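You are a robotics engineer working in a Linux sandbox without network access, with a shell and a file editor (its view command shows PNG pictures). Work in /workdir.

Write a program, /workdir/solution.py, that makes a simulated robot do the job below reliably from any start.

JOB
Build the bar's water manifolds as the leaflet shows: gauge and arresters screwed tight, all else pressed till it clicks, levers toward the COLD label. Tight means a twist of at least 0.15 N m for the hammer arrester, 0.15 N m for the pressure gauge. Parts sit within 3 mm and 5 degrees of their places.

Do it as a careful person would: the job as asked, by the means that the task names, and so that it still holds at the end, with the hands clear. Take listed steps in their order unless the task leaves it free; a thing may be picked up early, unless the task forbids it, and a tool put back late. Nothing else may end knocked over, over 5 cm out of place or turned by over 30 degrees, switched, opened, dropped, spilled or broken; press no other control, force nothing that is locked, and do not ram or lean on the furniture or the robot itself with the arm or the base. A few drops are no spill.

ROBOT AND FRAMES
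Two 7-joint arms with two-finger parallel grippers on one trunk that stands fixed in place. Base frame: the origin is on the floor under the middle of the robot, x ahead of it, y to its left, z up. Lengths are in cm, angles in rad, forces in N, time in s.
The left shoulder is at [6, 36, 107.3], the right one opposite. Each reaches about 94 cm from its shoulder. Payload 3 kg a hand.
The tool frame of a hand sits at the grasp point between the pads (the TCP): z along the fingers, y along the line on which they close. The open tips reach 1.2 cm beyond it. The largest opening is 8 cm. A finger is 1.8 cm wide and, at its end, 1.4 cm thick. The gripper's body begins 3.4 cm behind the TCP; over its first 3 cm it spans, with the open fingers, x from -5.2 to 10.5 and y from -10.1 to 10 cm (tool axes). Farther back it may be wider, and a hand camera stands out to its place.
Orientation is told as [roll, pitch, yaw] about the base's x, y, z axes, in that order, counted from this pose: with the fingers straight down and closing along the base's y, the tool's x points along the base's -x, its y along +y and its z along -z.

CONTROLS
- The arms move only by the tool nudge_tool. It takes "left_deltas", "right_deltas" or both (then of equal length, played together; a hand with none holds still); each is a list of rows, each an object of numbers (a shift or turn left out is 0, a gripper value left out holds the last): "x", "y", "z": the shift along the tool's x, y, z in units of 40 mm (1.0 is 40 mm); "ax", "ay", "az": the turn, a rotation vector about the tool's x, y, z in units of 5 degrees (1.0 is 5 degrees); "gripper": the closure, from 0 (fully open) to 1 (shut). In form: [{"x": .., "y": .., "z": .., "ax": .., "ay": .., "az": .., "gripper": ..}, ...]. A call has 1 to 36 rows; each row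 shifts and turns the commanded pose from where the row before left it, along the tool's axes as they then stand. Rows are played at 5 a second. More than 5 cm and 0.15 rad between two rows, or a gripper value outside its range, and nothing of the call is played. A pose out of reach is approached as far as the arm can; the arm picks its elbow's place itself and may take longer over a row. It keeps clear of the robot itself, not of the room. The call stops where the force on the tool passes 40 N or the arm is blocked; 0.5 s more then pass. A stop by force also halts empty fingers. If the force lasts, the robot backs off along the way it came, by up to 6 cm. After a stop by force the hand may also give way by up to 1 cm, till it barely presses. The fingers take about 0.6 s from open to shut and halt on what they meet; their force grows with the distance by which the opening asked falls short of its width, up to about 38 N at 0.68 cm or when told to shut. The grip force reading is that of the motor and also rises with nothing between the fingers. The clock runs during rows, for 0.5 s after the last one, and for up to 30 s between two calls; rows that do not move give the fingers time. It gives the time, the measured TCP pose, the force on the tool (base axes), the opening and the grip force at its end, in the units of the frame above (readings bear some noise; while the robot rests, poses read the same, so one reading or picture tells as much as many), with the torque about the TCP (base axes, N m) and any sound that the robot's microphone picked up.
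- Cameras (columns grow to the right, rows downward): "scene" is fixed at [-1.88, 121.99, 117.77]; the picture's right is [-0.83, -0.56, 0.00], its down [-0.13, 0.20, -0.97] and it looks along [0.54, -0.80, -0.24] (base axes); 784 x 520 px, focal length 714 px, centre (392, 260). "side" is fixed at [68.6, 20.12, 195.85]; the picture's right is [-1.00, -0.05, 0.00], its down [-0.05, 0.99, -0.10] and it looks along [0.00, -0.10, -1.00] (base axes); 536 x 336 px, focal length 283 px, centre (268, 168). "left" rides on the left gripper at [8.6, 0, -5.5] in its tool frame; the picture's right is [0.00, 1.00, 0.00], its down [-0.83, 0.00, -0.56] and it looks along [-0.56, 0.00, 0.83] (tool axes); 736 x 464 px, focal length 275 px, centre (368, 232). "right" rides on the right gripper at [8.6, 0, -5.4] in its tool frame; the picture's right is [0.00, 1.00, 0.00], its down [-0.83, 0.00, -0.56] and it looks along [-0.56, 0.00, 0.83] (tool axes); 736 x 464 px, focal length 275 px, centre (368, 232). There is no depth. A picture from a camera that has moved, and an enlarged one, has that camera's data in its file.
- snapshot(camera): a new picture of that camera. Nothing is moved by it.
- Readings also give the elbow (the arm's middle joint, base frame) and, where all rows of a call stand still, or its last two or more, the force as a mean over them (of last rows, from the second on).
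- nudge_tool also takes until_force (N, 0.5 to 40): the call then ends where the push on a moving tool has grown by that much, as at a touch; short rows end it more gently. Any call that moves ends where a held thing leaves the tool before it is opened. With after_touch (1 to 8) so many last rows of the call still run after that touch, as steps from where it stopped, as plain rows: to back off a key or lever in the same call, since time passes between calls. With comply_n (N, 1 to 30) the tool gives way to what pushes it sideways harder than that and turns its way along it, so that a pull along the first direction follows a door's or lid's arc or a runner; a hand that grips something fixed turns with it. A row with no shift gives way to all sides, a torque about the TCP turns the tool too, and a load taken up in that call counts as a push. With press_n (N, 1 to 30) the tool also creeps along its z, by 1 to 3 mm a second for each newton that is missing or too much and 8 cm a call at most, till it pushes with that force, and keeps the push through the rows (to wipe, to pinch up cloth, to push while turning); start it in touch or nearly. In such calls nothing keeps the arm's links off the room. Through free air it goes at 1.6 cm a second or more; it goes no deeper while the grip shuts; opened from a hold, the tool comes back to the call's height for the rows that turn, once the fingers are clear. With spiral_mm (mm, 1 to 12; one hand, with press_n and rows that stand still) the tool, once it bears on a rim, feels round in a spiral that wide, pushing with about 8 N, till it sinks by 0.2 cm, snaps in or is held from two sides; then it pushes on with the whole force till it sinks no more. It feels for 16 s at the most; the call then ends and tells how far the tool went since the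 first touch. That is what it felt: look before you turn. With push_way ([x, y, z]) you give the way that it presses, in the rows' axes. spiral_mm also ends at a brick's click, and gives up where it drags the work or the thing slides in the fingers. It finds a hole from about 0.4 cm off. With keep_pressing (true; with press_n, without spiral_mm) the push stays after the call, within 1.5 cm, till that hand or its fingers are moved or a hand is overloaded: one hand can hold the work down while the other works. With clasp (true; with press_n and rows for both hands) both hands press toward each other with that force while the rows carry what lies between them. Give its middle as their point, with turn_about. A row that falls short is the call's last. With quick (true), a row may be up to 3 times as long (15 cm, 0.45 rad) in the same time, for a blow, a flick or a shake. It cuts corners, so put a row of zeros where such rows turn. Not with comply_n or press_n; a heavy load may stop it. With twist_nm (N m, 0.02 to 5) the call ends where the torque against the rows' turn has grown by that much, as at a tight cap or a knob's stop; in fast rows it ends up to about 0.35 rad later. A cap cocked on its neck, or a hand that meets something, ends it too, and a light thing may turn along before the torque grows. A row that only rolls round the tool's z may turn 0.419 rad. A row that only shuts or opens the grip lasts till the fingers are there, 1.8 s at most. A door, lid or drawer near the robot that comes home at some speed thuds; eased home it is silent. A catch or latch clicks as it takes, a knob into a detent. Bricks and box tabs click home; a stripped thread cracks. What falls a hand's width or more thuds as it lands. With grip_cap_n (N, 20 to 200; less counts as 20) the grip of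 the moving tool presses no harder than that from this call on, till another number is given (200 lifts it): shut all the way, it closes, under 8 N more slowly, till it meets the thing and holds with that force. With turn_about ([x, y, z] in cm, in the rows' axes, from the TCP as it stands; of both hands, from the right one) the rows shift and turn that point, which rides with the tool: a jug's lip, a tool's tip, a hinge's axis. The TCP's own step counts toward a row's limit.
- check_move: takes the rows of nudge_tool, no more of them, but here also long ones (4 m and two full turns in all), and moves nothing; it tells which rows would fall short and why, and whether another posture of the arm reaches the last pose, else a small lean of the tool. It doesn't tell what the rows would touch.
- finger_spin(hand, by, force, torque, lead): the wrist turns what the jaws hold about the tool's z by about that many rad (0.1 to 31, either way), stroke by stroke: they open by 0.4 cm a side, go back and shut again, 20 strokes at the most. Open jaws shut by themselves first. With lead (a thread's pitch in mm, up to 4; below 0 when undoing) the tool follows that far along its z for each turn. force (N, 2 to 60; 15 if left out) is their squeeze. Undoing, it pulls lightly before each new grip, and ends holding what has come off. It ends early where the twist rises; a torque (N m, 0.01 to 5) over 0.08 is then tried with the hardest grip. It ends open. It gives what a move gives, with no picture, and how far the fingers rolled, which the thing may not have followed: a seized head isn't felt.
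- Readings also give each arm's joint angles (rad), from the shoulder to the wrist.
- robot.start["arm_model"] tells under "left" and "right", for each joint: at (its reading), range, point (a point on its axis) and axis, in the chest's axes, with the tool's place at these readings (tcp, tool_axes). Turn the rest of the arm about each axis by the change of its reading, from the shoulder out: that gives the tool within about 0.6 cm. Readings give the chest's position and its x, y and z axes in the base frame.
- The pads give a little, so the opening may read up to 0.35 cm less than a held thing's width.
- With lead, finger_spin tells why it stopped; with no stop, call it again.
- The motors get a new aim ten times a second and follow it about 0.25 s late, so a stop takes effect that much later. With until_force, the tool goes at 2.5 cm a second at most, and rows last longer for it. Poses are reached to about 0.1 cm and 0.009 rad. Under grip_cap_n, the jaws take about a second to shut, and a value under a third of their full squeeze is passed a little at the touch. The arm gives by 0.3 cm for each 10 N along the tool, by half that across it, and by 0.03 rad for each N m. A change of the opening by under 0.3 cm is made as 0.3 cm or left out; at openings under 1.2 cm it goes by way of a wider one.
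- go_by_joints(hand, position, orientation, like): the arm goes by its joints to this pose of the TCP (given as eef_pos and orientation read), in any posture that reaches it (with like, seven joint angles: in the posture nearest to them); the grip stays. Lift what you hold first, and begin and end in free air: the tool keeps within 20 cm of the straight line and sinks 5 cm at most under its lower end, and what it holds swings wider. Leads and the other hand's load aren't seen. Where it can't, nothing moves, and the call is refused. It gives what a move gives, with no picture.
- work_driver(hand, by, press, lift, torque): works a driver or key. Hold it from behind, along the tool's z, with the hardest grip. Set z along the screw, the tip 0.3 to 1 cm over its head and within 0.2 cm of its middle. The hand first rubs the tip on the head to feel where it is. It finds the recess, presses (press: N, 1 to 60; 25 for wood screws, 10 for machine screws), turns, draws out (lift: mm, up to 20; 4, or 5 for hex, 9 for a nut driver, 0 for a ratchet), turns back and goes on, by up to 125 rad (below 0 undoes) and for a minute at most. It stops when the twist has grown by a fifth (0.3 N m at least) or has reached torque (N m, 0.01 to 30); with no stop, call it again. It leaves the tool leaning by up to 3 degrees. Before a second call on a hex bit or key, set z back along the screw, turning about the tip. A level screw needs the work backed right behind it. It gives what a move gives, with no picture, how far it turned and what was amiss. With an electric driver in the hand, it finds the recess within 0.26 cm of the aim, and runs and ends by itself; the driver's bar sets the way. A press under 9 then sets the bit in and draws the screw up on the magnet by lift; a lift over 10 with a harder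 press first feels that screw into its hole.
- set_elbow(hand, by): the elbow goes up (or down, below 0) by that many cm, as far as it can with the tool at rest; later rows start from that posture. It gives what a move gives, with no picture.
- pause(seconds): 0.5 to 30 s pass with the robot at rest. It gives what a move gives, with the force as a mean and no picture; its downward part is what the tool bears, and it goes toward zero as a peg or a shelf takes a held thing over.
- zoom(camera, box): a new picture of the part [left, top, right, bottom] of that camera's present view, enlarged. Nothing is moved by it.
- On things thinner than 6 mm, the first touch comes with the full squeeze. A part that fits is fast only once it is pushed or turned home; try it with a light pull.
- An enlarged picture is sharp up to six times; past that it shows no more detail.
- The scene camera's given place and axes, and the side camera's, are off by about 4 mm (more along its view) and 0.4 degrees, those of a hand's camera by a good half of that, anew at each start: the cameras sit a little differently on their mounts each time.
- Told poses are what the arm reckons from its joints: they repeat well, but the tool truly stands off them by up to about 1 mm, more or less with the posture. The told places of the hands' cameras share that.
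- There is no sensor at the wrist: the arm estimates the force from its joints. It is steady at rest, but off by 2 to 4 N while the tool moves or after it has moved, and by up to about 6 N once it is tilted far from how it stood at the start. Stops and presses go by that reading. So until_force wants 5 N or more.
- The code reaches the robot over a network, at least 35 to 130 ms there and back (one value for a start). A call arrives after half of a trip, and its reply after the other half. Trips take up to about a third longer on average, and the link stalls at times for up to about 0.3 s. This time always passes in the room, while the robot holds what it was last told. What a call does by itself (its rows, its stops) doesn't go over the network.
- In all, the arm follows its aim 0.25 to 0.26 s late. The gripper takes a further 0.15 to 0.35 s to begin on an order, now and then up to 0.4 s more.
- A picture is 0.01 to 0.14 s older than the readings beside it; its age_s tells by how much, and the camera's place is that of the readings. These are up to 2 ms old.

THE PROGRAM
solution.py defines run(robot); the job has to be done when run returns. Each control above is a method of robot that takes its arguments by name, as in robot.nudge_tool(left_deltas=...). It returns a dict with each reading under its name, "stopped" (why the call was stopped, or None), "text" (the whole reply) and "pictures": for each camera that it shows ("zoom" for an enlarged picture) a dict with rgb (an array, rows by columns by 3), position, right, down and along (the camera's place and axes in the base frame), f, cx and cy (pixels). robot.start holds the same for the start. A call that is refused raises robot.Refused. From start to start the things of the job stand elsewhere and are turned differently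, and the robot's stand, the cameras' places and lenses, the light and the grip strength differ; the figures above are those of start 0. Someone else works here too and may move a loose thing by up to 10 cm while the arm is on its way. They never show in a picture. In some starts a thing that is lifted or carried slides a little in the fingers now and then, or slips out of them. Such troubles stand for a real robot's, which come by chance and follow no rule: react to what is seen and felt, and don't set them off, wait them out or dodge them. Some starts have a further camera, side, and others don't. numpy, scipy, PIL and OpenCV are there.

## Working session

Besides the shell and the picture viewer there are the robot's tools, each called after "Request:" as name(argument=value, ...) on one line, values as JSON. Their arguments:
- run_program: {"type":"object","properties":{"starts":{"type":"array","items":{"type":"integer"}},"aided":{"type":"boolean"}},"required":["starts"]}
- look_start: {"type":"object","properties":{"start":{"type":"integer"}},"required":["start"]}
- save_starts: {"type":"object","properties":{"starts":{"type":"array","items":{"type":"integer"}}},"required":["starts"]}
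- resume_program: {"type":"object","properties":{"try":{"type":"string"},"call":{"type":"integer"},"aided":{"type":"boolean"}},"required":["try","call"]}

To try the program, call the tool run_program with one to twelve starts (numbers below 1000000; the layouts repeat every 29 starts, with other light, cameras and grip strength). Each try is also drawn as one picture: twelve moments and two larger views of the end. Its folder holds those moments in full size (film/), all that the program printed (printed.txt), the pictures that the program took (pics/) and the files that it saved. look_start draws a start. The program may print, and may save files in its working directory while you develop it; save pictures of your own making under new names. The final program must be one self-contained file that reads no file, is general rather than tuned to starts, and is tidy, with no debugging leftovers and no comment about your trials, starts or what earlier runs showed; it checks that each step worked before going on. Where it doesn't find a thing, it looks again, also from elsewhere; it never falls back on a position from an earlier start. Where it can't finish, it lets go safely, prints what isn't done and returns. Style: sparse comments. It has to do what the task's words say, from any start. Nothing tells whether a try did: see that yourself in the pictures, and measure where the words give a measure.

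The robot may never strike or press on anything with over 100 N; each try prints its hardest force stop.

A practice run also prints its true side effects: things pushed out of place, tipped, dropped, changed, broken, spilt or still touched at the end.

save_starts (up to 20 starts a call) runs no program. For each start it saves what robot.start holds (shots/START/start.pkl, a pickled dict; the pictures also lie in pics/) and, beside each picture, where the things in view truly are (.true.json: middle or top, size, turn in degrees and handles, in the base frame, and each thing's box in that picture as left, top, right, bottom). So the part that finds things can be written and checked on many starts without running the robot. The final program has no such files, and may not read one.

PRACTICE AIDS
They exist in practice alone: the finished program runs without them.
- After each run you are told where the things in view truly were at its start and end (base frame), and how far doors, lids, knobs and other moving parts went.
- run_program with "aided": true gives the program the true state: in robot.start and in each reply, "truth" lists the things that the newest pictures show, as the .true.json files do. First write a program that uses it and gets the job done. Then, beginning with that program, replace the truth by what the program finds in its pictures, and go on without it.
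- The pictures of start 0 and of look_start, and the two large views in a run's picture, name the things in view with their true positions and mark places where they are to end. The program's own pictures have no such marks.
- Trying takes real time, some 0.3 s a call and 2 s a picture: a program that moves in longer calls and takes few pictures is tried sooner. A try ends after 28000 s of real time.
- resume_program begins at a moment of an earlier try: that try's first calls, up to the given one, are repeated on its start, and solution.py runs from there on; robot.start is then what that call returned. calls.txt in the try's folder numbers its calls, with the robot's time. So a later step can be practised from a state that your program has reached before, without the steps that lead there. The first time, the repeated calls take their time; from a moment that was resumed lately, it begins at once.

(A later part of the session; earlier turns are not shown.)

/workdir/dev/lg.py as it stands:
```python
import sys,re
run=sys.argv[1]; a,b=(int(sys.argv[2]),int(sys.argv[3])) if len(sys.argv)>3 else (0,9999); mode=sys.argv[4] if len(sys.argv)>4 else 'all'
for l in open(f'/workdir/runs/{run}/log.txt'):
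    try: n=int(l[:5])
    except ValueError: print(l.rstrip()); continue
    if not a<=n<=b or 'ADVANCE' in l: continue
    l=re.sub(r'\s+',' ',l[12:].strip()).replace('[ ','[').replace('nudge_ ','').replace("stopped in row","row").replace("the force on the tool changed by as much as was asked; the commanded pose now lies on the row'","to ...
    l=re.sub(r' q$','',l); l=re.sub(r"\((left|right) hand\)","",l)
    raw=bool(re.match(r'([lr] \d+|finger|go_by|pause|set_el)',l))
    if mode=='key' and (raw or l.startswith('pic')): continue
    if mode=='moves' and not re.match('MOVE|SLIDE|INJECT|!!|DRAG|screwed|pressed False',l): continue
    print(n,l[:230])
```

```bash
cd /workdir && cat src/g_plan.py
```

```text
Grip = namedtuple("Grip", "tool width cost fits skew slack", defaults=(False, 0, 1.5))
Move = namedtuple("Move", "hand part grasp held grip goal cost")
LEANS = (0, 12, 24, 36, 42, 48, 54, 60, 66, 72, 90, 105, 120, 132)
SPINS = np.arange(24) * 15 * DEG
DOWNWARD = pose(R=DOWN)
EXTRA_MOVE = 1.0
# Places along a part's axis where it can be pinched, and its width there.
SHAFTS = {"arrester": ((0.8, 2, 3.3, 4.1, 4.9, 6, 7.2), 2.52), "valve": ((-2.9, 2.9), 2.45),
          "stub": ((0.6, 2, 3.3, 4.6, 6), 1.56)}


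def hull_points(solids, pitch):
    points = np.vstack([scan(solids, np.eye(4), pitch, [X, -X, Y, -Y, Z])[0]] + [s.v for s in solids])
    return points[np.unique(np.round(points / pitch * 1.5), axis=0, return_index=True)[1]]


FINGER = hull_points([box((-0.9, 0, -0.7), (0.9, 1.45, 1.2), HIDDEN), box((-1.1, 0.4, -3.4), (1.1, 2.6, -2.4), HIDDEN),
                      box((-1, 0.3, -2.4), (1, 2.0, -1.3), HIDDEN)], 0.7)
BODY = hull_points([block([(3, 10.2, -11), (2.6, 10.2, -6), (1.9, 10.2, -3.4)], HIDDEN),
                    box((-5.25, -1.6, -8.1), (-3.1, 1.6, -4.4), HIDDEN), box((-2, -11, -16), (2, 11, -11), HIDDEN),
                    lathe([(4.6, -17), (4.6, -11)], HIDDEN, sides=12), box((3, -0.8, -10), (8, 0.8, -7), HIDDEN),
                    block([(0.95, 1.3, -1.35), (0.95, 1.3, 1.35)], HIDDEN, pose((9.35, 0, -6.63), rot(Y * 56 * DEG)))],
                   1.3)


def finger_points(openings):
    one = FINGER + np.reshape(openings, (-1, 1, 1)) / 2 * Y
    return np.concatenate([one, one * (1, -1, 1)], 1)


def opening(grip):
    return min(8, grip.width / np.cos(grip.skew) + 2.6 * abs(np.tan(grip.skew)) + grip.slack)


def clear_of(kind, G, width):
    """Whether the hand at G touches the part nowhere but between its pads."""
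    points = apply(G, np.vstack([*finger_points([width + 0.25, width + 1.5]), BODY]))
    return not any((points @ s.n.T < s.d + 0.08).all(1).any() for s in SOLIDS[kind])


def grasps(at, spins, leans, height, lying):
    """Tool poses on a round handle along z; lying is how high its axis is when it lies on the bench."""
    for spin, lean, side in product(spins, [a * DEG for a in leans], (1, -1)):
        if lean or side > 0:
            c, s = np.cos(lean), np.sin(lean)
            ahead = max(1.2 * c + 0.9 * s, 1.0)
            off = max(0, 1.2 * s + 0.9 * abs(c) + 0.22 - lying) * (lean > 20 * DEG)
            yield at @ turn(Z * spin) @ pose((side * off, 0, height(ahead))) @ turn(Y * side * lean) @ DOWNWARD, lean


def pinch(rest, handle, yaw, roll, pitch, width):
    """The tool, open to that width, as low over a handle of a lying part as the bench allows."""
    R = rot(Z * yaw) @ rot(X * roll) @ rot(Y * pitch) @ DOWN
    up, handle = rot(Z * yaw) @ rot(X * roll) @ Z, apply(rest, handle)
    low = apply(pose(handle, R), finger_points([width])[0])[:, 2].min()
    return inv(rest) @ pose(handle + up * (0.2 - low) / up[2], R)


def valve_grips():
    for end in np.eye(4), turn(Y * np.pi):
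        for spin in -14 * DEG, 14 * DEG:
            for G, _ in grasps(end, (spin, spin + np.pi), LEANS[2:], lambda ahead: 1.85 + ahead, 1.25):
                if G[1, 2] > 0:
                    yield Grip(G, 2.45, 0.3)
        for spin, back in product(np.arange(-2, 3) * 15 * DEG, (0, 1)):
            for G, lean in grasps(end, [spin + np.pi * (back - 0.5)], LEANS[:4], lambda _: 2.35, 9):
                yield Grip(G, 2.45, spin ** 2 + lean, not lean and not back and end[2, 2] > 0)
    for rest, side, pitch in product(RESTS["valve"][1:3], (1, -1), range(-50, 51, 10)):
        yield Grip(pinch(rest, (0, 0, 0), side * np.pi / 2, 0, pitch * DEG, 7.6), 6.1, 0.6)


def manifold_grips(kind, middle, clamps):
    for x in OUTLETS:
        cost, close = ((x - middle) / 4) ** 2, abs(x - middle) < 3.5
        for G, lean in grasps(pose(X * x), (np.pi / 2, -np.pi / 2), LEANS, lambda ahead: 4.15 + ahead, 1.8):
            for out, back in (0, 0), (0.4, 0), (0.8, 0), (0.4, 0.5), (0.8, 0.5):
                moved = shifted(G, (0, -back * np.sign(G[1, 2]), out))
                if clear_of(kind, moved, 1.57):
                    yield Grip(moved, 1.57, cost + out + 2 * back, close and lean < 0.5)
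                    break
        spins = [s for s in SPINS[::2] if abs(np.cos(s)) > 0.1]
        for G, lean in grasps(pose(X * x), spins, LEANS[:3], lambda _: 5.4, 9):
            yield Grip(G, 1.57, cost + 0.4, close and lean < 0.5)
    for x, width in [(x, 3.85) for x in clamps] + [(x, 2.84) for x in (-2.75, 2.75) if x not in clamps]:
        at = pose((x, 0, 2.15 if width < 3 else 1.92)) @ ALONG_X @ turn(Z * np.pi / 2)
        for G, _ in grasps(at, (0, np.pi), range(54, 127, 12), lambda _: 0, 1.8):
            yield Grip(G, width, ((x - middle) / 5) ** 2 + 0.3)


def round_grips(kind, width, lying, top, lower, most):
    for G, lean in grasps(np.eye(4), [0], LEANS, lambda _: top, lying):
        yield Grip(G, width, lean * (lean <= most), lean <= most)
    for height, diameter in lower:
        for G, _ in grasps(np.eye(4), [0], LEANS[5:], lambda _: height, lying):
            if clear_of(kind, G, diameter + 0.3):
                yield Grip(G, diameter, 0.3)


@lru_cache
def far_grips(family):
    """Less sure grips on a lying part: narrow, rolled, or skew, so that the closing fingers swing the part."""
    heights, width = SHAFTS.get(family, ((), 0))
    ways = [(0, 0, 1.5), (0, 0, 0.6), (8, 0, 1.5), (8, 0, 0.6), (15, 0, 1.5)]
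    ways += [(0, 20, 1.2), (8, 20, 1.2), (0, 35, 1.2), (0, 45, 1.2), (0, 52, 1.2)] * (family != "valve")
    found, pitches = [], {s * a for a in (0, 10, 20, 30, 36, 40, 44, 48, 54) for s in (1, -1)}
    for z, pitch, (roll, skew, slack), rest in product(heights, pitches, ways, RESTS.get(family, [])[1:3]):
        overhang = (1.8 + width * np.sin(skew * DEG)) / np.cos(skew * DEG) / 2 - 0.3
        for r, s, yaw in set(product((roll, -roll), (skew, -skew), (0, np.pi))):
            if not skew or overhang < z < 8.2 - overhang:
                grip = Grip(None, width, 2.5 + roll / 6 + skew / 12 - slack, False, s * DEG, slack)
                found.append(grip._replace(tool=pinch(rest, Z * z, yaw, r * DEG, pitch * DEG, opening(grip))))
    return found


def handles(part):
    """Where the fingers can close on the part as it lies: (middle, closing direction, width)."""
    if part.family == "manifold":
        shafts = [(pose((x, 0, 2.15)) @ ALONG_X, 3.0) for x in np.arange(14.4, part.cloud[:, 0].min() + 0.5, -1.8)]
        shafts += [(pose((x, 0, 5.4)), 1.57) for x in OUTLETS]
    else:
        heights, width = SHAFTS.get(part.family, ((2.6,), 4.6))
        shafts = [(pose(Z * z), width) for z in heights]
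    for at, width in shafts:
        middle, axis = (part.T @ at)[:3, 3], (part.T @ at)[:3, 2]
        for spin in np.arange(28) * np.pi / 14:
            yield middle, rot(axis * spin) @ unit(np.cross(axis, Z + 1e-6 * X)), width
    for way in (1, -1) if part.family == "valve" else ():
        yield part.T[:3, 3], way * part.T[:3, 2], 6.1


def free_grips(part):
    """Grips for a part that lies anyhow; bite is how far the pads reach past the handle's middle."""
    back, centre = inv(part.T), part.middle()
    for middle, y, width in handles(part):
        if abs(y[2]) < 0.45:
            x = unit(np.cross(Z, y))
            R, cost = np.c_[x, y, np.cross(x, y)], 3 + 3 * abs(y[2]) + ((middle - centre) ** 2).sum() / 16
            for pitch, bite in product(np.arange(-60, 61, 12) * DEG, (1.0, 0.65, 0.3)):
                lift = 1.2 * np.cos(pitch) + 0.9 * abs(np.sin(pitch)) - bite
                G = back @ pose(middle - lift * R[:, 2], R @ rot(Y * pitch))
                yield from (Grip(G, width, cost + 2.5 - bite - slack, slack=slack) for slack in (1.5, 0.6))


GRIPS = {"cold manifold": list(manifold_grips("cold manifold", 0, (-8.8, 8.8))),
         "hot manifold": list(manifold_grips("hot manifold", 3.3, (-2.75, 8.8))),
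         "valve": list(valve_grips()),
         "stub": list(round_grips("hot stub", 1.82, 0.82, 7.6, [(4.2, 1.56), (1.6, 1.56)], 0.25)),
         "arrester": list(round_grips("arrester", 2.52, 1.28, 6.6, [(4.6, 2.52), (2.8, 2.52)], 0)),
         "gauge": list(round_grips("gauge", 4.5, 2.3, 2.9, [(-0.15, 2.4)], 0))}
GRIPS["board"] = [g._replace(tool=SEATS[row + " manifold"][0] @ g.tool) for row in ROWS
                  for g in GRIPS["cold manifold"] if g.fits]


class Ground:
    """The heights of what stands on the bench, each widened by a choice of margins (cm)."""
    LO, SHAPE, CELL = np.array([10.0, -90.0]), (460, 740), 0.25

    def __init__(self, things):
        top, self.maps = np.full(self.SHAPE, BENCH, np.float32), {}
        for thing in things:
            points = apply(thing.T, thing.cloud)
            np.maximum.at(top.reshape(-1), self.index(points), points[:, 2].astype(np.float32))
        for k in range(1, 35):
            top = cv2.dilate(top, cv2.getStructuringElement(cv2.MORPH_RECT if k % 2 else cv2.MORPH_CROSS, (3, 3)))
            if k * self.CELL in (0.25, 0.75, 1.5, 2.5, 3.5, 6.5, 8.5):
                self.maps[k * self.CELL] = top

    @classmethod
    def index(cls, points):
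        cells = ((points[..., :2] - cls.LO) / cls.CELL).astype(np.int32)
        return np.clip(cells[..., 0], 0, cls.SHAPE[0] - 1) * cls.SHAPE[1] + np.clip(cells[..., 1], 0, cls.SHAPE[1] - 1)

    def top(self, points, margin):
        return self.maps[margin].reshape(-1)[self.index(points)]

    def room(self, points, margin):
        return (points[..., 2] - self.top(points, margin)).min(-1)

    def arm_room(self, balls):
        return np.minimum(self.room(balls, 3.5) - 6, self.room(balls, 6.5) - 3)


def rate(hand, tools, openings, ground, bare):
    """The cost of each tool pose: inf where it is out of reach or meets something (the fingers: something on bare)."""
    cost, openings = np.full(len(tools), np.inf), np.broadcast_to(openings, len(tools))
    within = np.flatnonzero(np.linalg.norm(tools[:, :3, 3] - 20.7 * tools[:, :3, 2] - hand.shoulder, axis=1) < 81)
    for i in np.array_split(within, len(within) // 400 + 1):
        tips = apply_each(tools[i], finger_points(openings[i]))
        fits = bare.room(tips, 0.25) > 0.1
        i, tight = i[fits], bare.room(tips[fits], 0.75) < 0
        body = apply_each(tools[i], BODY)
        fits = ground.room(body, 0.75) > 0.45
        i, tight = i[fits], 0.6 * tight[fits] + 0.4 * np.clip(1.5 - ground.room(body[fits], 1.5), 0, 2)
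        strain, _, balls = postures(tools[i], hand.shoulder, hand.side)
        room = ground.arm_room(balls)
        crowded = 0.3 * np.clip(6 - ground.room(balls, 8.5), 0, 3) + 4 * np.maximum(0, 0.6 - room)
        cost[i] = np.where(room > 0, strain + tight + crowded, np.inf)
    return cost + 0.8 * (1 - tools[:, 2, 2] ** 2) + 6 * np.maximum(0, 0.62 + tools[:, 2, 2])


def variants(part):
    """The poses that a part may be taken to have; a lying round part is turned as in its rest first."""
    T, axis = part.T, part.T[:3, 2]
    if part.family not in ROUND:
        return [T]
    if abs(axis[2]) > 0.8:
        return [T @ turn(Z * spin) for spin in SPINS]
    level = pose(T[:3, 3], np.c_[np.cross(unit(np.cross(Z, axis)), axis), unit(np.cross(Z, axis)), axis])
    return [level, level @ turn(Z * np.pi)]


def layings(part):
    """The ways to lay the part on its side."""
    rests = RESTS[part.family][1:3]
    return [rests[0], rests[0] @ turn(Z * np.pi)] if part.family in ROUND else rests


def grips(part):
    return GRIPS.get(part.kind) or GRIPS[part.family]


def sensible(tools):
    return (tools[..., 2, 2] < -0.3) & (np.abs(tools[..., 2, 1]) < 0.3)


def rated(part, pairs, hands, things):
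    """Those of these (pose of the part, grip) that a hand can take, as moves without a goal, cheapest first."""
    bare, ground, found = Ground(things), Ground(things + [part]), []
    options = [Move(None, part, nudged(T @ g.tool, np.r_[0, 0, 0, Z * g.skew]), inv(g.tool), g, None, g.cost)
               for T, g in pairs]
    for hand in hands if options else ():
        costs = rate(hand, np.array([m.grasp for m in options]), [opening(m.grip) for m in options], ground, bare)
        found += [m._replace(hand=hand, cost=m.cost + c) for m, c in zip(options, costs) if c < np.inf]
    return sorted(found, key=lambda m: m.cost)


def free_holds(part, some, hands, things, count):
    found = rated(part, [(part.T, g) for g in some], hands, things)
    return list(islice((m for m in found if clear_of(part.kind, m.grip.tool, m.grip.width)), count))


def holds(part, hands, things, anyhow=False):
    """The ways to take hold of the part and lift it, cheapest first."""
    def usable(poses, some):
        return rated(part, [(T, g) for T, g in product(poses, some) if sensible(T @ g.tool)], hands, things)

    found = usable(variants(part), grips(part))
    if not any(m.cost < 2.5 for m in found) and abs(part.T[2, 2]) < 0.8:
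        found += usable(variants(part)[:1], far_grips(part.family))
    if anyhow and not any(m.cost < 4 for m in found):
        part_as_laid = part.at(variants(part)[0])
        some = [g for g in free_grips(part_as_laid) if g.cost < 7 and sensible(part_as_laid.T @ g.tool)]
        found += [m._replace(part=part) for m in free_holds(part_as_laid, some, hands, things, 150)]
    return sorted(found, key=lambda m: m.cost)


def moves(options, goals, costs, ground):
    """The best move to each of the goals that has one, cheapest first."""
    goals, costs = np.reshape(goals, (-1, 4, 4)), np.ravel(costs)
    best, tried, worked = [None] * len(goals), set(), []
    for option in options:
        tools, key = goals @ inv(option.held), (option.hand, id(option.grip))
        i = np.flatnonzero(sensible(tools) & (costs < np.inf))
        if len(i) and key not in tried and worked.count(option.hand) < 6:
            tried.add(key)
            total = rate(option.hand, tools[i], option.grip.width + option.grip.slack, ground, ground)
            total += option.cost + costs[i]
            total += 0.15 * np.arccos(np.clip(tools[i, :3, 0] @ option.grasp[:3, 0], -1, 1))
            worked += [option.hand] * int(total.min() < np.inf)
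            for k, cost in zip(i, total):
                if cost < (best[k].cost if best[k] else np.inf):
                    best[k] = option._replace(goal=goals[k], cost=cost)
    return sorted(filter(None, best), key=lambda m: m.cost)


def brink(part, area):
    """For each cell: the danger that the part, let fall there, leaves the bench."""
    inward = ndimage.distance_transform_edt(area) - ndimage.distance_transform_edt(~area)
    rolls = part.family in ("arrester", "stub")
    return np.maximum(0, (18 if rolls else 9) - inward.reshape(-1) * Ground.CELL) ** 2 / 50


def as_it_hangs(part):
    return pose(Z * (part.T[2, 3] - apply(part.T, part.cloud)[:, 2].min()), part.T[:3, :3])


def spots(part, rests, ground, area, merit, count=16):
    """Poses (place by turn) in which the part can rest on free bench inside area, and their costs."""
    free = area & (ground.maps[0.25] < BENCH + 0.1)
    space = (ndimage.distance_transform_edt(free) * Ground.CELL).reshape(-1)
    cells = np.argwhere(free[::8, ::8]) * 8 * Ground.CELL + Ground.LO
    cells = np.c_[cells, np.full(len(cells), BENCH)]
    turned = [turn(Z * yaw) @ rest for rest in rests for yaw in SPINS]
    turned = [shifted(T, -part.at(T).middle() * (1, 1, 0)) for T in turned]
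    room = np.array([space[Ground.index(cells[:, None] + apply(T, part.probes[::4]))].min(1) for T in turned]).T
    cost = np.where(room > 1.2, 0.05 * np.maximum(0, 6 - room) ** 2, np.inf)
    cost += (merit(cells) + 0.7 * brink(part, area)[Ground.index(cells)])[:, None]
    rank, chosen = cost.min(1), []
    while len(chosen) < count and rank.min() < np.inf:
        chosen.append(rank.argmin())
        rank[np.linalg.norm(cells - cells[chosen[-1]], axis=1) < 6] = np.inf
    return np.reshape([[shifted(T, cells[i]) for T in turned] for i in chosen], (-1, len(turned), 4, 4)), cost[chosen]


def distances(hand, points):
    return np.linalg.norm(points[..., :2] - hand.shoulder[:2], axis=-1)


class Route:
    """The ways from the bench to some seats, for one part among things that stay where they are."""

    def __init__(self, part, seats, hands, things, area):
        self.part, self.hands, self.things, self.ground, self.area = part, hands, things, Ground(things), area
        self.seats = np.array([T @ turn(Z * a) for T in seats for a in (SPINS if part.family in ROUND else [0])])
        last = [(rate(hand, self.seats @ g.tool, opening(g), self.ground, self.ground).min() + g.cost, hand, g)
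                for hand, g in product(hands, grips(part)) if g.fits]
        self.last = sorted((f for f in last if f[0] < np.inf), key=lambda f: f[0])

    def places(self, options, rests, count):
        def merit(cells):
            reach = [np.min([np.maximum(0, np.abs(distances(h, cells) - 60) - 10) for h in hands or self.hands], 0)
                     for hands in ({m.hand for m in options}, {f[1] for f in self.last[:6]})]
            come, go = (np.linalg.norm(cells - p, axis=1) for p in (self.part.middle(), self.seats[:, :3, 3].mean(0)))
            return 0.1 * sum(reach) + 0.01 * (come + go) + 0.1 * np.maximum(0, 24 - go)

        return spots(self.part, rests, self.ground, self.area, merit, count if options else 0)

    def onward(self, goals, ways):
        """For each goal, the cost of going on from there by the best of these (cost, hand, grip)."""
        best = np.full(goals.shape[:-2], np.inf)
        for cost, hand, grip in ways:
            tools = goals @ grip.tool
            i = sensible(tools)
            best[i] = np.minimum(best[i], cost + rate(hand, tools[i], opening(grip), self.ground, self.ground))
        return best

    def direct(self, options):
        fitting = {(hand, id(grip)) for _, hand, grip in self.last}
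        options = [m for m in options if (m.hand, id(m.grip)) in fitting]
        return moves(options, self.seats, np.zeros(len(self.seats)), self.ground)[:1]

    def upright(self, options, count=16):
        """The best move that stands the part where it can be taken to a seat."""
        goals, costs = self.places(options, RESTS[self.part.family][:1], count)
        onward = self.onward(goals, [f for hand in self.hands for f in [f for f in self.last if f[1] is hand][:5]])
        if self.part.family in ROUND:
            onward = onward.min(1, keepdims=True)
        return moves(options, goals, costs + onward + EXTRA_MOVE, self.ground)[:1]

    def lying(self, options):
        """The best move that lays the part where it can be stood up."""
        goals, costs = self.places(options, layings(self.part), 10)
        raising = [g for g in grips(self.part) if g.cost < 0.7 and -0.7 < g.tool[2, 2] < -0.45]
        if self.part.family in ROUND:
            raising += [g._replace(tool=turn(Z * np.pi) @ g.tool) for g in raising]
        onward = self.onward(goals, [(g.cost, hand, g) for hand, g in product(self.hands, raising)])
        for move in moves(options, goals, costs + onward, self.ground)[:4]:
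            for then in self.upright(holds(self.part.at(move.goal), self.hands, self.things), 8):
                return [move._replace(cost=move.cost + then.cost)]
        return []

    def best(self, options):
        """The first move of the cheapest way to a seat."""
        found = []
        for way, enough in (self.direct, 4), (self.upright, 7), (self.lying, 0):
            found = sorted(found + way(options), key=lambda m: m.cost)
            if found and found[0].cost < enough:
                break
        return found[:1]

    def roomy(self, options):
        """Moves that leave the part, resting in any way, well clear of other things; those with a way on first."""
        space = clearances(self.things)

        def merit(cells):
            reach = np.min([np.abs(distances(hand, cells) - 60) for hand in self.hands], 0)
            return 0.1 * np.maximum(0, reach - 10) + 0.4 * np.maximum(0, 14 - space[Ground.index(cells)])

        rests = RESTS[self.part.family][::3] + layings(self.part)
        found = moves(options, *spots(self.part, rests, self.ground, self.area, merit), self.ground)
        if options and not found:
            rests = [as_it_hangs(self.part.at(options[0].grasp @ options[0].held))]
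            return [], moves(options, *spots(self.part, rests, self.ground, self.area, merit), self.ground)
        for move in found[:80:10]:
            for then in self.best(holds(self.part.at(move.goal), self.hands, self.things)):
                return [move._replace(cost=move.cost + then.cost + EXTRA_MOVE)], found
        return [], found

    def aside(self, options):
        """The best move that leaves the part on free bench."""
        return self.upright(options) or self.lying(options) or sum(self.roomy(options), [])[:1]


def inner_area(points):
    """The convex hull of the points less a margin, as a mask like Ground's."""
    cells = ((points[:, :2] - Ground.LO) / Ground.CELL).astype(np.int32)
    hull = cv2.fillConvexPoly(np.zeros(Ground.SHAPE, np.uint8), cv2.convexHull(cells[:, ::-1].copy()), 1)
    return ndimage.distance_transform_edt(hull) * Ground.CELL > 3


def clearances(things):
    return (ndimage.distance_transform_edt(Ground(things).maps[0.25] < BENCH + 0.1) * Ground.CELL).reshape(-1)


def berth(board, rack, hands, fixed, loose, area):
    """How the board has to be shifted for the rack's hand to reach all outlets, and for any hand all nipples."""
    shifts = np.array([(x, y, 0.0) for x in range(-26, 9, 2) for y in range(-24, 25, 2)])
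    outlets, nipples = (apply(board.T, [T[:3, 3] for kind in kinds for T in SEATS[kind]]) + shifts[:, None]
                        for kinds in (("cold stub", "hot stub"), ("arrester", "gauge")))
    hand = min(hands, key=lambda h: distances(h, rack.T[:3, 3]))
    reach = np.maximum(distances(hand, outlets).max(1), np.min([distances(h, nipples) for h in hands], 0).max(1))
    length = np.linalg.norm(shifts, axis=1)
    if reach[length.argmin()] < 77.5:
        return np.zeros(3)
    plate = apply(board.T, [(x, y, 0) for x in np.linspace(-18, 18, 19) for y in np.linspace(-8.5, 8.5, 7)])
    sweep = Ground.index(plate + shifts[:, None, None] * np.linspace(0, 1, 9)[:, None, None])
    space = clearances(fixed)[sweep].min(2)
    cost = 0.5 * np.maximum(0, reach - 75) + 0.04 * length + 0.3 * np.maximum(0, 5 - space[:, -1])
    cost += sum(0.4 * (clearances([t])[sweep].min((1, 2)) < 2.5) for t in loose)
    core = apply(board.T, list(product((-13, 13), (-4, 4), [0]))) + shifts[:, None]
    safe = area.reshape(-1)[Ground.index(core)].all(1) & (space.min(1) > np.minimum(2.5, space[:, 0] - 0.3))
    return shifts[np.where(safe & (length > 3) | (length == 0), cost, np.inf).argmin()]


def pushes(part, way):
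    """Poses of the tool with its shut fingertips just behind the part."""
    points, axis = apply(part.T, part.cloud), part.T[:3, 0 if part.family == "manifold" else 2]
    low = points[points[:, 2] < points[:, 2].min() + 2.6]
    rear = low[low @ way < (low @ way).min() + 0.3].mean(0)
    for aside, quarter, pitch in product((0, -0.7, 0.7), range(4), np.arange(-2, 3) * 18 * DEG):
        tip = rear - 2.3 * way + aside * np.cross(Z, way)
        lift = 1.2 * np.cos(pitch) + 0.9 * abs(np.sin(pitch)) - 0.35
        yield tool(tip + Z * lift, heading(axis) + quarter * np.pi / 2, pitch)


def slides(part, hands, things, area):
    """Moves that draw or push a part that can't be lifted to a freer or nearer place, best first."""
    bare, ground, points = Ground(things), Ground(things + [part]), apply(part.T, part.cloud[::4])
    axis, lengths = part.T[:3, 0 if part.family == "manifold" else 2], np.arange(0, 17, 2)
    pulls, danger, found = free_holds(part, free_grips(part), hands, things, 8), brink(part, area), []
    for way in (rot(Z * (heading(axis) + spin)) @ X for spin in SPINS):
        shifts = lengths[:, None] * way
        cells, middles = Ground.index(points + shifts[:, None]), part.middle() + shifts
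        caught = np.mean(bare.maps[0.25].reshape(-1)[cells] > points[:, 2] + 0.3, 1)
        risk = danger[Ground.index(middles)]
        safe = area.reshape(-1)[Ground.index(middles)] | (risk <= risk[0])
        free = np.logical_and.accumulate(safe & (caught < caught[0] + 0.04))
        plight = np.clip(bare.maps[3.5].reshape(-1)[cells] - points[:, 2].min(), 0, 4).mean(1) + 0.03 * lengths
        plight += 0.2 * np.maximum(0, np.min([distances(hand, middles) for hand in hands], 0) - 74)
        plight += 0.3 * risk
        if not (free & (plight < plight[0] - 0.1)).any():
            continue
        shoves = [Move(hand, part, T, inv(T) @ part.T, Grip(None, 0, 0, slack=0), None, 3)
                  for T in pushes(part, way) for hand in hands]
        for hand in hands:
            ways = [m for m in pulls + shoves if m.hand is hand]
            tools, gaps = np.array([m.grasp for m in ways]), np.array([opening(m.grip) for m in ways])
            strain = np.where(gaps > 0, 0, rate(hand, tools, 0, ground, ground) + 3)
            for shift, gain in zip(shifts[free][1:], (plight[0] - plight)[free][1:]):
                i = np.flatnonzero(strain < np.inf)
                strain[i] = np.maximum(strain[i], rate(hand, pose(shift) @ tools[i], gaps[i], bare, bare))
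                found += [ways[k]._replace(goal=shifted(part.T, shift), cost=0.1 * strain[k] - gain)
                          for k in np.argsort(strain)[:3] if strain[k] < np.inf and gain > 0.1]
    return sorted(found, key=lambda m: m.cost)


def detour(hand, part, start, end, things, area):
    """Up to two corners on the level way along which a dropped part would come to the least harm."""
    cells = np.indices(Ground.SHAPE).reshape(2, -1).T * Ground.CELL + Ground.LO
    hazard = 1 + brink(part, area) + 0.5 * np.maximum(0, np.abs(distances(hand, cells) - 60) - 17)
    hazard += 3 * np.clip(1 - clearances(things) / 5, 0, 1)
    hazard += 3 * (Ground(things).maps[1.5].reshape(-1) > BENCH + 4.5)
    nodes = np.vstack([start, end, np.argwhere(area[::20, ::20]) * 20 * Ground.CELL + Ground.LO])
    legs = nodes[None] - nodes[:, None]
    along = nodes[:, None, None] + legs[:, :, None] * np.linspace(0, 1, 24)[:, None]
    length = np.linalg.norm(legs, axis=-1)
    cost = hazard[Ground.index(along)].mean(-1) * length + 4 * (length > 0)
    return nodes[list(np.unravel_index((cost[0, :, None] + cost + cost[1]).argmin(), cost.shape))]


def spread(T):
    """A tool pose as place, lean (a level rotation vector) and yaw."""
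    axis = np.cross(-Z, T[:3, 2])
    lean = axis * np.arccos(np.clip(-T[2, 2], -1, 1)) / (np.linalg.norm(axis) + 1e-9)
    return np.r_[T[:3, 3], lean, heading(-rot(-lean) @ T[:3, 0])]


def path(hand, goal, ground, points, corners=()):
    """Poses that take the tool (and these points of it) up, across above everything, and down to the goal.

    A load goes more slowly than an empty hand, and no higher than it has to.
    """
    ends = np.array([spread(hand.aim), spread(goal)])
    for end, roll in zip(ends, (hand.joints[6], postures(goal[None], hand.shoulder, hand.side)[1][0, 6])):
        natural = hand.side * roll + heading(end[:3] - hand.shoulder)
        end[6] = natural + wrap(end[6] - natural)
    corners = np.vstack([ends[0, :2], *corners, ends[1, :2]])
    run = np.r_[0, np.cumsum(np.linalg.norm(np.diff(corners, axis=0), axis=1) + 1e-6)]
    pace, slope, lowest = (2.5, 1.5, 1.2) if hand.load else (4, 0, 10 if run[-1] > 5 else 3)
    change = ends[1] - ends[0]
    count = int(max(np.hypot(run[-1], change[2]) / pace, np.linalg.norm(change[3:]) / 0.125)) + 2
    line = np.linspace(*ends, count)
    line[:, :2] = np.transpose([np.interp(np.linspace(0, run[-1], count), run, c) for c in corners.T])
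    line = np.array([pose(v[:3], rot(v[3:6]) @ rot(Z * v[6]) @ DOWN) for v in line])
    ramp = slope * np.maximum(0, np.abs(np.arange(count) - np.arange(count)[:, None]) - 1)
    for _ in range(12):
        cost, _, balls = postures(line, hand.shoulder, hand.side)
        body = apply_each(line, points)
        top = ground.top(body, 2.5)
        room = (body[..., 2] - np.maximum(top + 2 * (top > BENCH), BENCH + lowest)).min(1)
        room = np.minimum(room, np.where(cost < np.inf, ground.arm_room(balls) - 1.5, 0))
        if room.min() > -0.05 and cost.max() < np.inf:
            break
        line[:, 2, 3] = np.maximum(line[:, 2, 3], (np.where(room < 0, line[:, 2, 3] - room, 0) - ramp).max(1))
        out = (line[:, :3, 3] - hand.shoulder) * (1, 1, 0)
        out = unit(out) * np.sign(np.linalg.norm(out, axis=1) - 58)[:, None]
        line[:, :3, 3] -= out * ndimage.maximum_filter1d((cost == np.inf) * (room.min() > -0.05), 3)[:, None]
    rises, sinks = (abs(a[2, 3] - b[2, 3]) > 0.5 for a, b in ((hand.aim, line[0]), (goal, line[-1])))
    return [line[0]] * 2 * int(rises) + list(line[1:]) + [line[-1], goal] * int(sinks) + [goal]
```

```bash
cd /workdir && cat src/f_robot.py src/d_parts.py; cat dev/pp.py; ls runs/036_start68 runs/036_start68/film
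```

```text
class Trouble(Exception):
    """A step went wrong and can be tried again."""


class Stuck(Trouble):
    """As things seem to stand, no step can be tried."""


def tool(p, yaw=0.0, pitch=0.0, roll=0.0):
    return pose(p, rot(Z * yaw) @ rot(Y * pitch) @ rot(X * roll) @ DOWN)


def steps(way, length, angle):
    """The way's poses after the first, with more put in between so that no step is too long."""
    out = []
    for A, B in zip(way, way[1:]):
        d, a = gap(A, B)
        n = int(max(1, np.ceil(d / length), np.ceil(a / angle)))
        out += [between(A, B, (i + 1) / n) for i in range(n)]
    return out


class Hand:
    def __init__(self, robot, name):
        self.robot, self.name, self.side = robot, name, 1 if name == "left" else -1
        self.shoulder = np.add(robot.start["arm_model"][name]["point"][0], robot.start["chest position"])
        self.mount, self.heard, self.load, self.held, self.girth = np.eye(4), "", None, np.eye(4), 0
        self.read(robot.start)
        self.aim, self.camera = self.pose, inv(self.pose) @ View(robot.start["pictures"][name]).told
        self.parking = tool((62, 64 * self.side, 107))

    def read(self, reply):
        def get(key):
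            return np.array(reply[f"{self.name}_{key}"], float)

        self.pose = pose(get("eef_pos"), Rotation.from_euler("xyz", get("orientation")).as_matrix() @ DOWN)
        self.force, self.torque, self.joints = get("force"), get("torque"), get("joint angles")
        self.width, self.stopped = float(get("width")), reply["stopped"] or ""
        self.heard += str(reply.get("heard", ""))

    def ask(self, control, **arguments):
        try:
            reply = getattr(self.robot, control)(**arguments)
        except self.robot.Refused as refusal:
            raise Trouble(f"{control} was refused: {refusal}") from refusal
        self.read(reply)
        return reply

    def call(self, control, **arguments):
        reply = self.ask(control, hand=self.name, **arguments)
        self.aim = self.pose
        return reply

    def spin(self, by, **options):
        return abs(self.call("finger_spin", by=by, force=25, **options).get("fingers rolled", 0))

    def play(self, rows, **options):
        self.ask("nudge_tool", **{self.name + "_deltas": rows}, **options)

    def follow(self, way, length=4.5, angle=0.14, width=None, **options):
        """Moves the tool through the poses; tells whether it got through without a stop."""
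        poses = [self.aim] + steps([self.aim, *way], length, angle)
        rows = []
        for A, B in zip(poses, poses[1:]):
            D = inv(A) @ B
            values = np.r_[D[:3, 3] / 4, rotvec(D[:3, :3]) / (5 * DEG)]
            rows.append(dict(zip(("x", "y", "z", "ax", "ay", "az"), values.tolist())))
        if width is not None:
            rows[0]["gripper"] = 1 - width / 8
        for i in range(0, len(rows), 36):
            self.play(rows[i:i + 36], **options)
            self.aim = poses[min(i + 36, len(rows))]
            d, a = gap(self.aim, self.pose)
            self.aim = between(self.aim, self.pose, 1 if self.stopped or d > 0.4 or a > 0.03 else 0.5)
            if self.stopped:
                return False
        return True

    def push(self, way, force, **options):
        self.follow(way, press_n=force, push_way=(-self.pose[2, :3]).tolist(), **options)
        self.aim = self.pose

    def sway(self, force):
        """The shift that makes up for the arm's outward give when it presses down with that force."""
        return 0.016 * force * unit((self.shoulder - self.pose[:3, 3]) * (1, 1, 0))

    def bear_down(self, force, shift, turns=()):
        """Presses down while the aim shifts sideways and then turns to and fro (degrees)."""
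        way = [shifted(self.aim, shift * k / 3) for k in (1, 2, 3)]
        self.push(way + [way[-1] @ turn(Z * a * DEG) for a in (*turns, 0, 0, 0)], force)

    def grip(self, width):
        self.play([{"gripper": 1 - width / 8}])
        self.aim = self.pose

    def rise(self, height, length=1.5):
        return self.follow([shifted(self.aim, Z * height)], length)

    def view(self):
        view = View(self.robot.snapshot(camera=self.name)["pictures"][self.name], self.mount)
        self.aim = self.pose = view.told @ inv(self.camera)
        view.hiders = [(finger_solids(self.width), self.pose)]
        return view
BENCH = 74.0
ALONG_X, ALONG_Y = turn(Y * np.pi / 2), turn(-X * np.pi / 2)


def valve_solids(paint):
    return [lathe([(1.24, -1), (1.24, 1)], BRASS), lathe([(1.2, -2.25), (1.2, 2.25)], BRASS),
            lathe([(1.26, 2.25), (1.26, 3.05)], paint), lathe([(1.26, -3.05), (1.26, -2.25)], paint),
            lathe([(0.85, -3.055), (0.85, 3.055)], DARK), lathe([(0.46, 1), (0.46, 1.8)], BRASS, ALONG_Y, 16),
            block([(0.4, 1.6, 1.8), (0.5, 1.7, 1.95), (0.5, 1.7, 2.35), (0.4, 1.6, 2.5)], paint, ALONG_Y)]


def manifold_solids(paint, start, clamps, nipples):
    pipe, end = pose(Z * 2.15) @ ALONG_X, 15.13
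    solids = [lathe([(1.42, start + 0.5), (1.42, end - 0.5)], COPPER, pipe),
              lathe([(1.27, start), (1.52, start + 0.25), (1.52, start + 1.2)], COPPER, pipe),
              lathe([(1.52, end - 1.2), (1.52, end - 0.25), (1.27, end)], COPPER, pipe)]
    solids += [block([(0.9, 1.8, 0), (0.9, 1.8, 3.65), (0.7, 1.6, 3.85)], paint, pose(X * x)) for x in clamps]
    solids += [lathe([(0.79, 2.15), (0.79, 6.45), (0.67, 6.6)], COPPER, pose(X * x)) for x in OUTLETS]
    for x in nipples:
        solids += [lathe([(1.1, 3.3), (1.1, 4.41), (0.95, 4.56)], BRASS, flat(x, 0, 0, np.pi / 2), 6),
                   lathe([(0.6, 4.56), (0.6, 5.5), (0.48, 5.9)], BRASS, pose(X * x), 16)]
    return solids


def board_solids():
    solids = [box((-18, -8.5, 0), (18, 8.5, 1.8), WOOD), box((-2.5, -8.15, 1.8), (2.5, -6.35, 1.83), BLUE),
              box((-15.5, 2.9, 1.8), (-10.5, 5.1, 1.83), RED)]
    for paint, x, y in SOCKETS:
        for s in (-1, 1):
            for a, b, at in ((0.2, 2.26, (x + s * 1.16, y, 0)), (1.36, 0.2, (x, y + s * 2.06, 0))):
                solids.append(block([(a, b, 1.8), (a, b, 2.38), (a - 0.12, b - 0.12, 2.5)], paint, pose(at)))
    return solids


def stub_solids(paint, at=np.eye(4)):
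    return [lathe([(0.78, 0), (0.78, 7.1)], paint, at), lathe([(0.9, 7.1), (0.9, 8.2), (0.7, 8.4)], BLACK, at)]


OUTLETS = (-5.5, 0, 5.5)
SOCKETS = (BLUE, -8.8, -4), (BLUE, 8.8, -4), (RED, -2.75, 4), (RED, 8.8, 4)
HOLES = [(BLUE if (i + j) % 2 else RED, pose((6 * i - 6, 6 * j - 3, 0.8))) for i in range(3) for j in range(2)]
RACK = box((-9, -5.5, 0), (9, 5.5, 3), WOOD)
SOLIDS = {
    "board": board_solids(),
    "leaflet": [box((0, -21, 0), (0.1, 21, 30), WHITE), box((0.05, -23, -2), (0.15, 23, 30), WOOD)],
    "rack": [RACK],
    "full rack": [RACK] + [s for paint, at in HOLES for s in stub_solids(paint, at)],
    "cold manifold": manifold_solids(BLUE, -15.13, (-8.8, 8.8), (-12.2, 12.2)),
    "hot manifold": manifold_solids(RED, -8.57, (-2.75, 8.8), (12.2,)),
    "cold valve": valve_solids(BLUE),
    "hot valve": valve_solids(RED),
    "cold stub": stub_solids(BLUE),
    "hot stub": stub_solids(RED),
    "arrester": [lathe([(0.9, 1.5), (1.26, 2.0), (1.26, 7.6), (1.15, 8.0), (0.8, 8.2)], COPPER),
                 lathe([(1.37, 1.4), (1.37, 1.455)], DARK, sides=6), lathe([(1.38, 0), (1.38, 1.45)], BRASS, sides=6),
                 lathe([(0.7, -0.005), (0.7, 1)], HIDDEN, sides=16)],
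    "gauge": [lathe([(1.3, 0), (1.3, 1.5)], HIDDEN, sides=16),
              lathe([(2.1, 1.5), (2.3, 1.7), (2.3, 3.52), (2.15, 3.72)], BLACK),
              lathe([(2.05, 3.6), (2.05, 3.74)], WHITE)],
}
# The ways in which each can rest on a level surface; for parts, upright comes first.
RESTS = {
    "leaflet": [pose(Z * 0.8) @ turn(Y * 30 * DEG)],
    "board": [np.eye(4)],
    "rack": [np.eye(4)],
    "manifold": [np.eye(4)] + [pose(Z * 1.8) @ turn(X * s * np.pi / 2) for s in (1, -1)],
    "valve": [pose(Z * 3.05), *(pose(Z * 1.25) @ turn(-X * 14 * DEG) @ turn(Y * s * np.pi / 2) for s in (1, -1)),
              pose(Z * 3.05) @ turn(Y * np.pi)],
    "stub": [np.eye(4), pose(Z * 0.87) @ ALONG_X],
    "arrester": [np.eye(4), pose(Z * 1.28) @ ALONG_X],
    "gauge": [np.eye(4), pose(Z * 2.3) @ ALONG_X, pose(Z * 3.74) @ turn(X * np.pi)],
}
ROUND = ("stub", "arrester", "gauge")
ROWS = {"cold": -4, "hot": 4}
SEATS = {"arrester": [pose((12.2, y, 6.4)) for y in ROWS.values()], "gauge": [pose((-12.2, -4, 6.4))]}
for row, y in ROWS.items():
    SEATS[row + " manifold"] = [pose((0, y, 1.8))]
    SEATS[row + " valve"] = [flat(x, y, 9.45, np.pi) for x in OUTLETS]
    SEATS[row + " stub"] = [pose((x, y, 10.4)) for x in OUTLETS]


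def finger_solids(width):
    def ring(z, x, inner, outer):
        return [(x, inner, z), (-x, inner, z), (-x, outer, z), (x, outer, z)]

    rings = ((ring(1.35, 1.05, -0.2, 1.3), ring(-0.8, 1.05, -0.2, 1.7)),
             (ring(-0.8, 1.05, 0, 1.7), ring(-2.4, 1.2, 0.4, 2.9)),
             (ring(-2.4, 1.2, 0.1, 2.9), ring(-4.4, 1.2, -0.1, 2.9)))
    return [Solid(r, HIDDEN, turn(Z * a) @ pose(Y * width / 2)) for r in rings for a in (0, np.pi)] + [PALM]


PALM = box((-1.9, -10.2, -5), (1.9, 10.2, -3.4), HIDDEN)
exec(open('/workdir/dev/data.py').read())
import re
def picat(run,n):
    for l in open(f'/workdir/runs/{run}/log.txt'):
        m=re.match(r'\s*(\d+)\s+\S+\s+pic (\d+)',l)
        if m and int(m[1])>=n: return picfile(run,int(m[2]))
if __name__=='__main__':
    cols,crop=int(sys.argv[1]),sys.argv[2]; ims=[]
    for a in sys.argv[3:]:
        if ':' in a: run,a=a.split(':')
        im=np.array(Image.open(picat(run,int(a))).convert('RGB'))
        if crop=='c': im=cv2.resize(im[90:420,218:518],None,fx=1.3,fy=1.3,interpolation=cv2.INTER_CUBIC)
        elif crop!='f': im=cv2.resize(im,None,fx=float(crop),fy=float(crop),interpolation=cv2.INTER_AREA)
        cv2.putText(im,a,(4,16),0,.55,(255,255,0),1); ims.append(im)
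    while len(ims)%cols: ims.append(ims[0]*0)
    Image.fromarray(np.vstack([np.hstack(ims[i:i+cols]) for i in range(0,len(ims),cols)])).save('/tmp/a.png')
runs/036_start68:
calls.txt
end.pkl
film
film.png
found.pkl
log.txt
meas.pkl
pics
printed.txt
solution.py
state_104.pkl
state_113.pkl
state_120.pkl
state_133.pkl
state_148.pkl
state_155.pkl
state_161.pkl
state_174.pkl
state_187.pkl
state_31.pkl
state_33.pkl
state_49.pkl
state_62.pkl
state_75.pkl
state_91.pkl

runs/036_start68/film:
00_0s.png
01_22s.png
02_57s.png
03_95s.png
04_113s.png
05_133s.png
06_167s.png
07_198s.png
08_235s.png
09_355s.png
10_434s.png
11_479s.png
```

```bash
cd /workdir && python dev/pp.py 2 f 036_start68:116 151 157 183 && python dev/lg.py 036_start68 0 104 moves | cut -c1-200; cat runs/036_start68/printed.txt | tail -12
```

```text
31 MOVE left cold manifold [55.68 0.45 76.47] -> [76.57 4.65 75.8 ] lean 12>12 skew 0 cost 0.5
33 !! the cold manifold has been moved
33 MOVE left cold manifold [49.07 4.94 76.47] -> [76.57 4.65 75.8 ] lean 12>12 skew 0 cost 0.5
49 MOVE left hot manifold [79.16 37.83 75.8 ] -> [77.53 34.25 75.8 ] lean 0>0 skew 0 cost 6.7
62 MOVE left hot manifold [76.04 38.02 75.8 ] -> [77.2 44. 74. ] lean 30>60 skew 0 cost 4.9
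75 MOVE left hot manifold [74.03 44.1 76.49] -> [68.59 5.49 75.8 ] lean 0>0 skew 0 cost 0.6
91 MOVE left cold valve [56.38 24.48 75.18] -> [58.07 28.26 77.05] lean 36>54 skew 0 cost 5.1
104 DRAG [-12. -4. 0.]
104 SLIDE left board [72.81 5.66 76.13] by [-12. -4.] w 1.6 lean 0
  File "solution.py", line 2020, in run
    stage()
    ~~~~~^^
  File "solution.py", line 2005, in build
    self.advance(step)
    ~~~~~~~~~~~~^^^^^^
  File "solution.py", line 2074, in f
    r = old(self, *a, **k)
  File "solution.py", line 1981, in advance
    self.seek()
    ~~~~~~~~~^^
  File "solution.py", line 1626, in seek
    self.locate(thing, views, radius)
    ~~~~~~~~~~~^^^^^^^^^^^^^^^^^^^^^^
  File "solution.py", line 2074, in f
    r = old(self, *a, **k)
  File "solution.py", line 1546, in locate
    found = [(*settle(thing, views, others), thing in self.strays)]
               ~~~~~~^^^^^^^^^^^^^^^^^^^^^^
  File "solution.py", line 2097, in settle
    r = _settle(*a, **k); _S.setdefault('scores', []).append(round(float(r[1]), 2)); return r
  File "solution.py", line 615, in settle
    T, quality, _ = fit_thing(thing, views, others, sigma, 0.8, move)
                    ~~~~~~~~~^^^^^^^^^^^^^^^^^^^^^^^^^^^^^^^^^^^^^^^^
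  File "solution.py", line 608, in fit_thing
    T, share, count = fit(thing.solids, thing.T @ turn(Z * spin), views, sigma, reach, scene_of(others), move)
                      ~~~^^^^^^^^^^^^^^^^^^^^^^^^^^^^^^^^^^^^^^^^^^^^^^^^^^^^^^^^^^^^^^^^^^^^^^^^^^^^^^^^^^^^^
  File "solution.py", line 2100, in fit
    r = _fit(*a, **k); _S.setdefault('fits', []).append('%.2fx%d' % r[1:]); return r
  File "solution.py", line 338, in fit
    w = weights(found)
  File "solution.py", line 330, in weights
    return np.concatenate([f[3] * min(1, 60 / (len(f[3]) + 1)) / f[4] ** 2 for f in found])
           ~~~~~~~~~~~~~~^^^^^^^^^^^^^^^^^^^^^^^^^^^^^^^^^^^^^^^^^^^^^^^^^^^^^^^^^^^^^^^^^^
ValueError: need at least one array to concatenate

  File "solution.py", line 2100, in fit
    r = _fit(*a, **k); _S.setdefault('fits', []).append('%.2fx%d' % r[1:]); return r
  File "solution.py", line 338, in fit
    w = weights(found)
  File "solution.py", line 330, in weights
    return np.concatenate([f[3] * min(1, 60 / (len(f[3]) + 1)) / f[4] ** 2 for f in found])
           ~~~~~~~~~~~~~~^^^^^^^^^^^^^^^^^^^^^^^^^^^^^^^^^^^^^^^^^^^^^^^^^^^^^^^^^^^^^^^^^^
ValueError: need at least one array to concatenate

187: need at least one array to concatenate
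191: Not done: 1 x arrester not fitted; 1 x gauge not fitted; 3 x cold valve not fitted; 3 x cold stub not fitted; 3 x hot valve not fitted; 3 x hot stub not fitted
calls 191 clock 479 real 468 cpu 41
```

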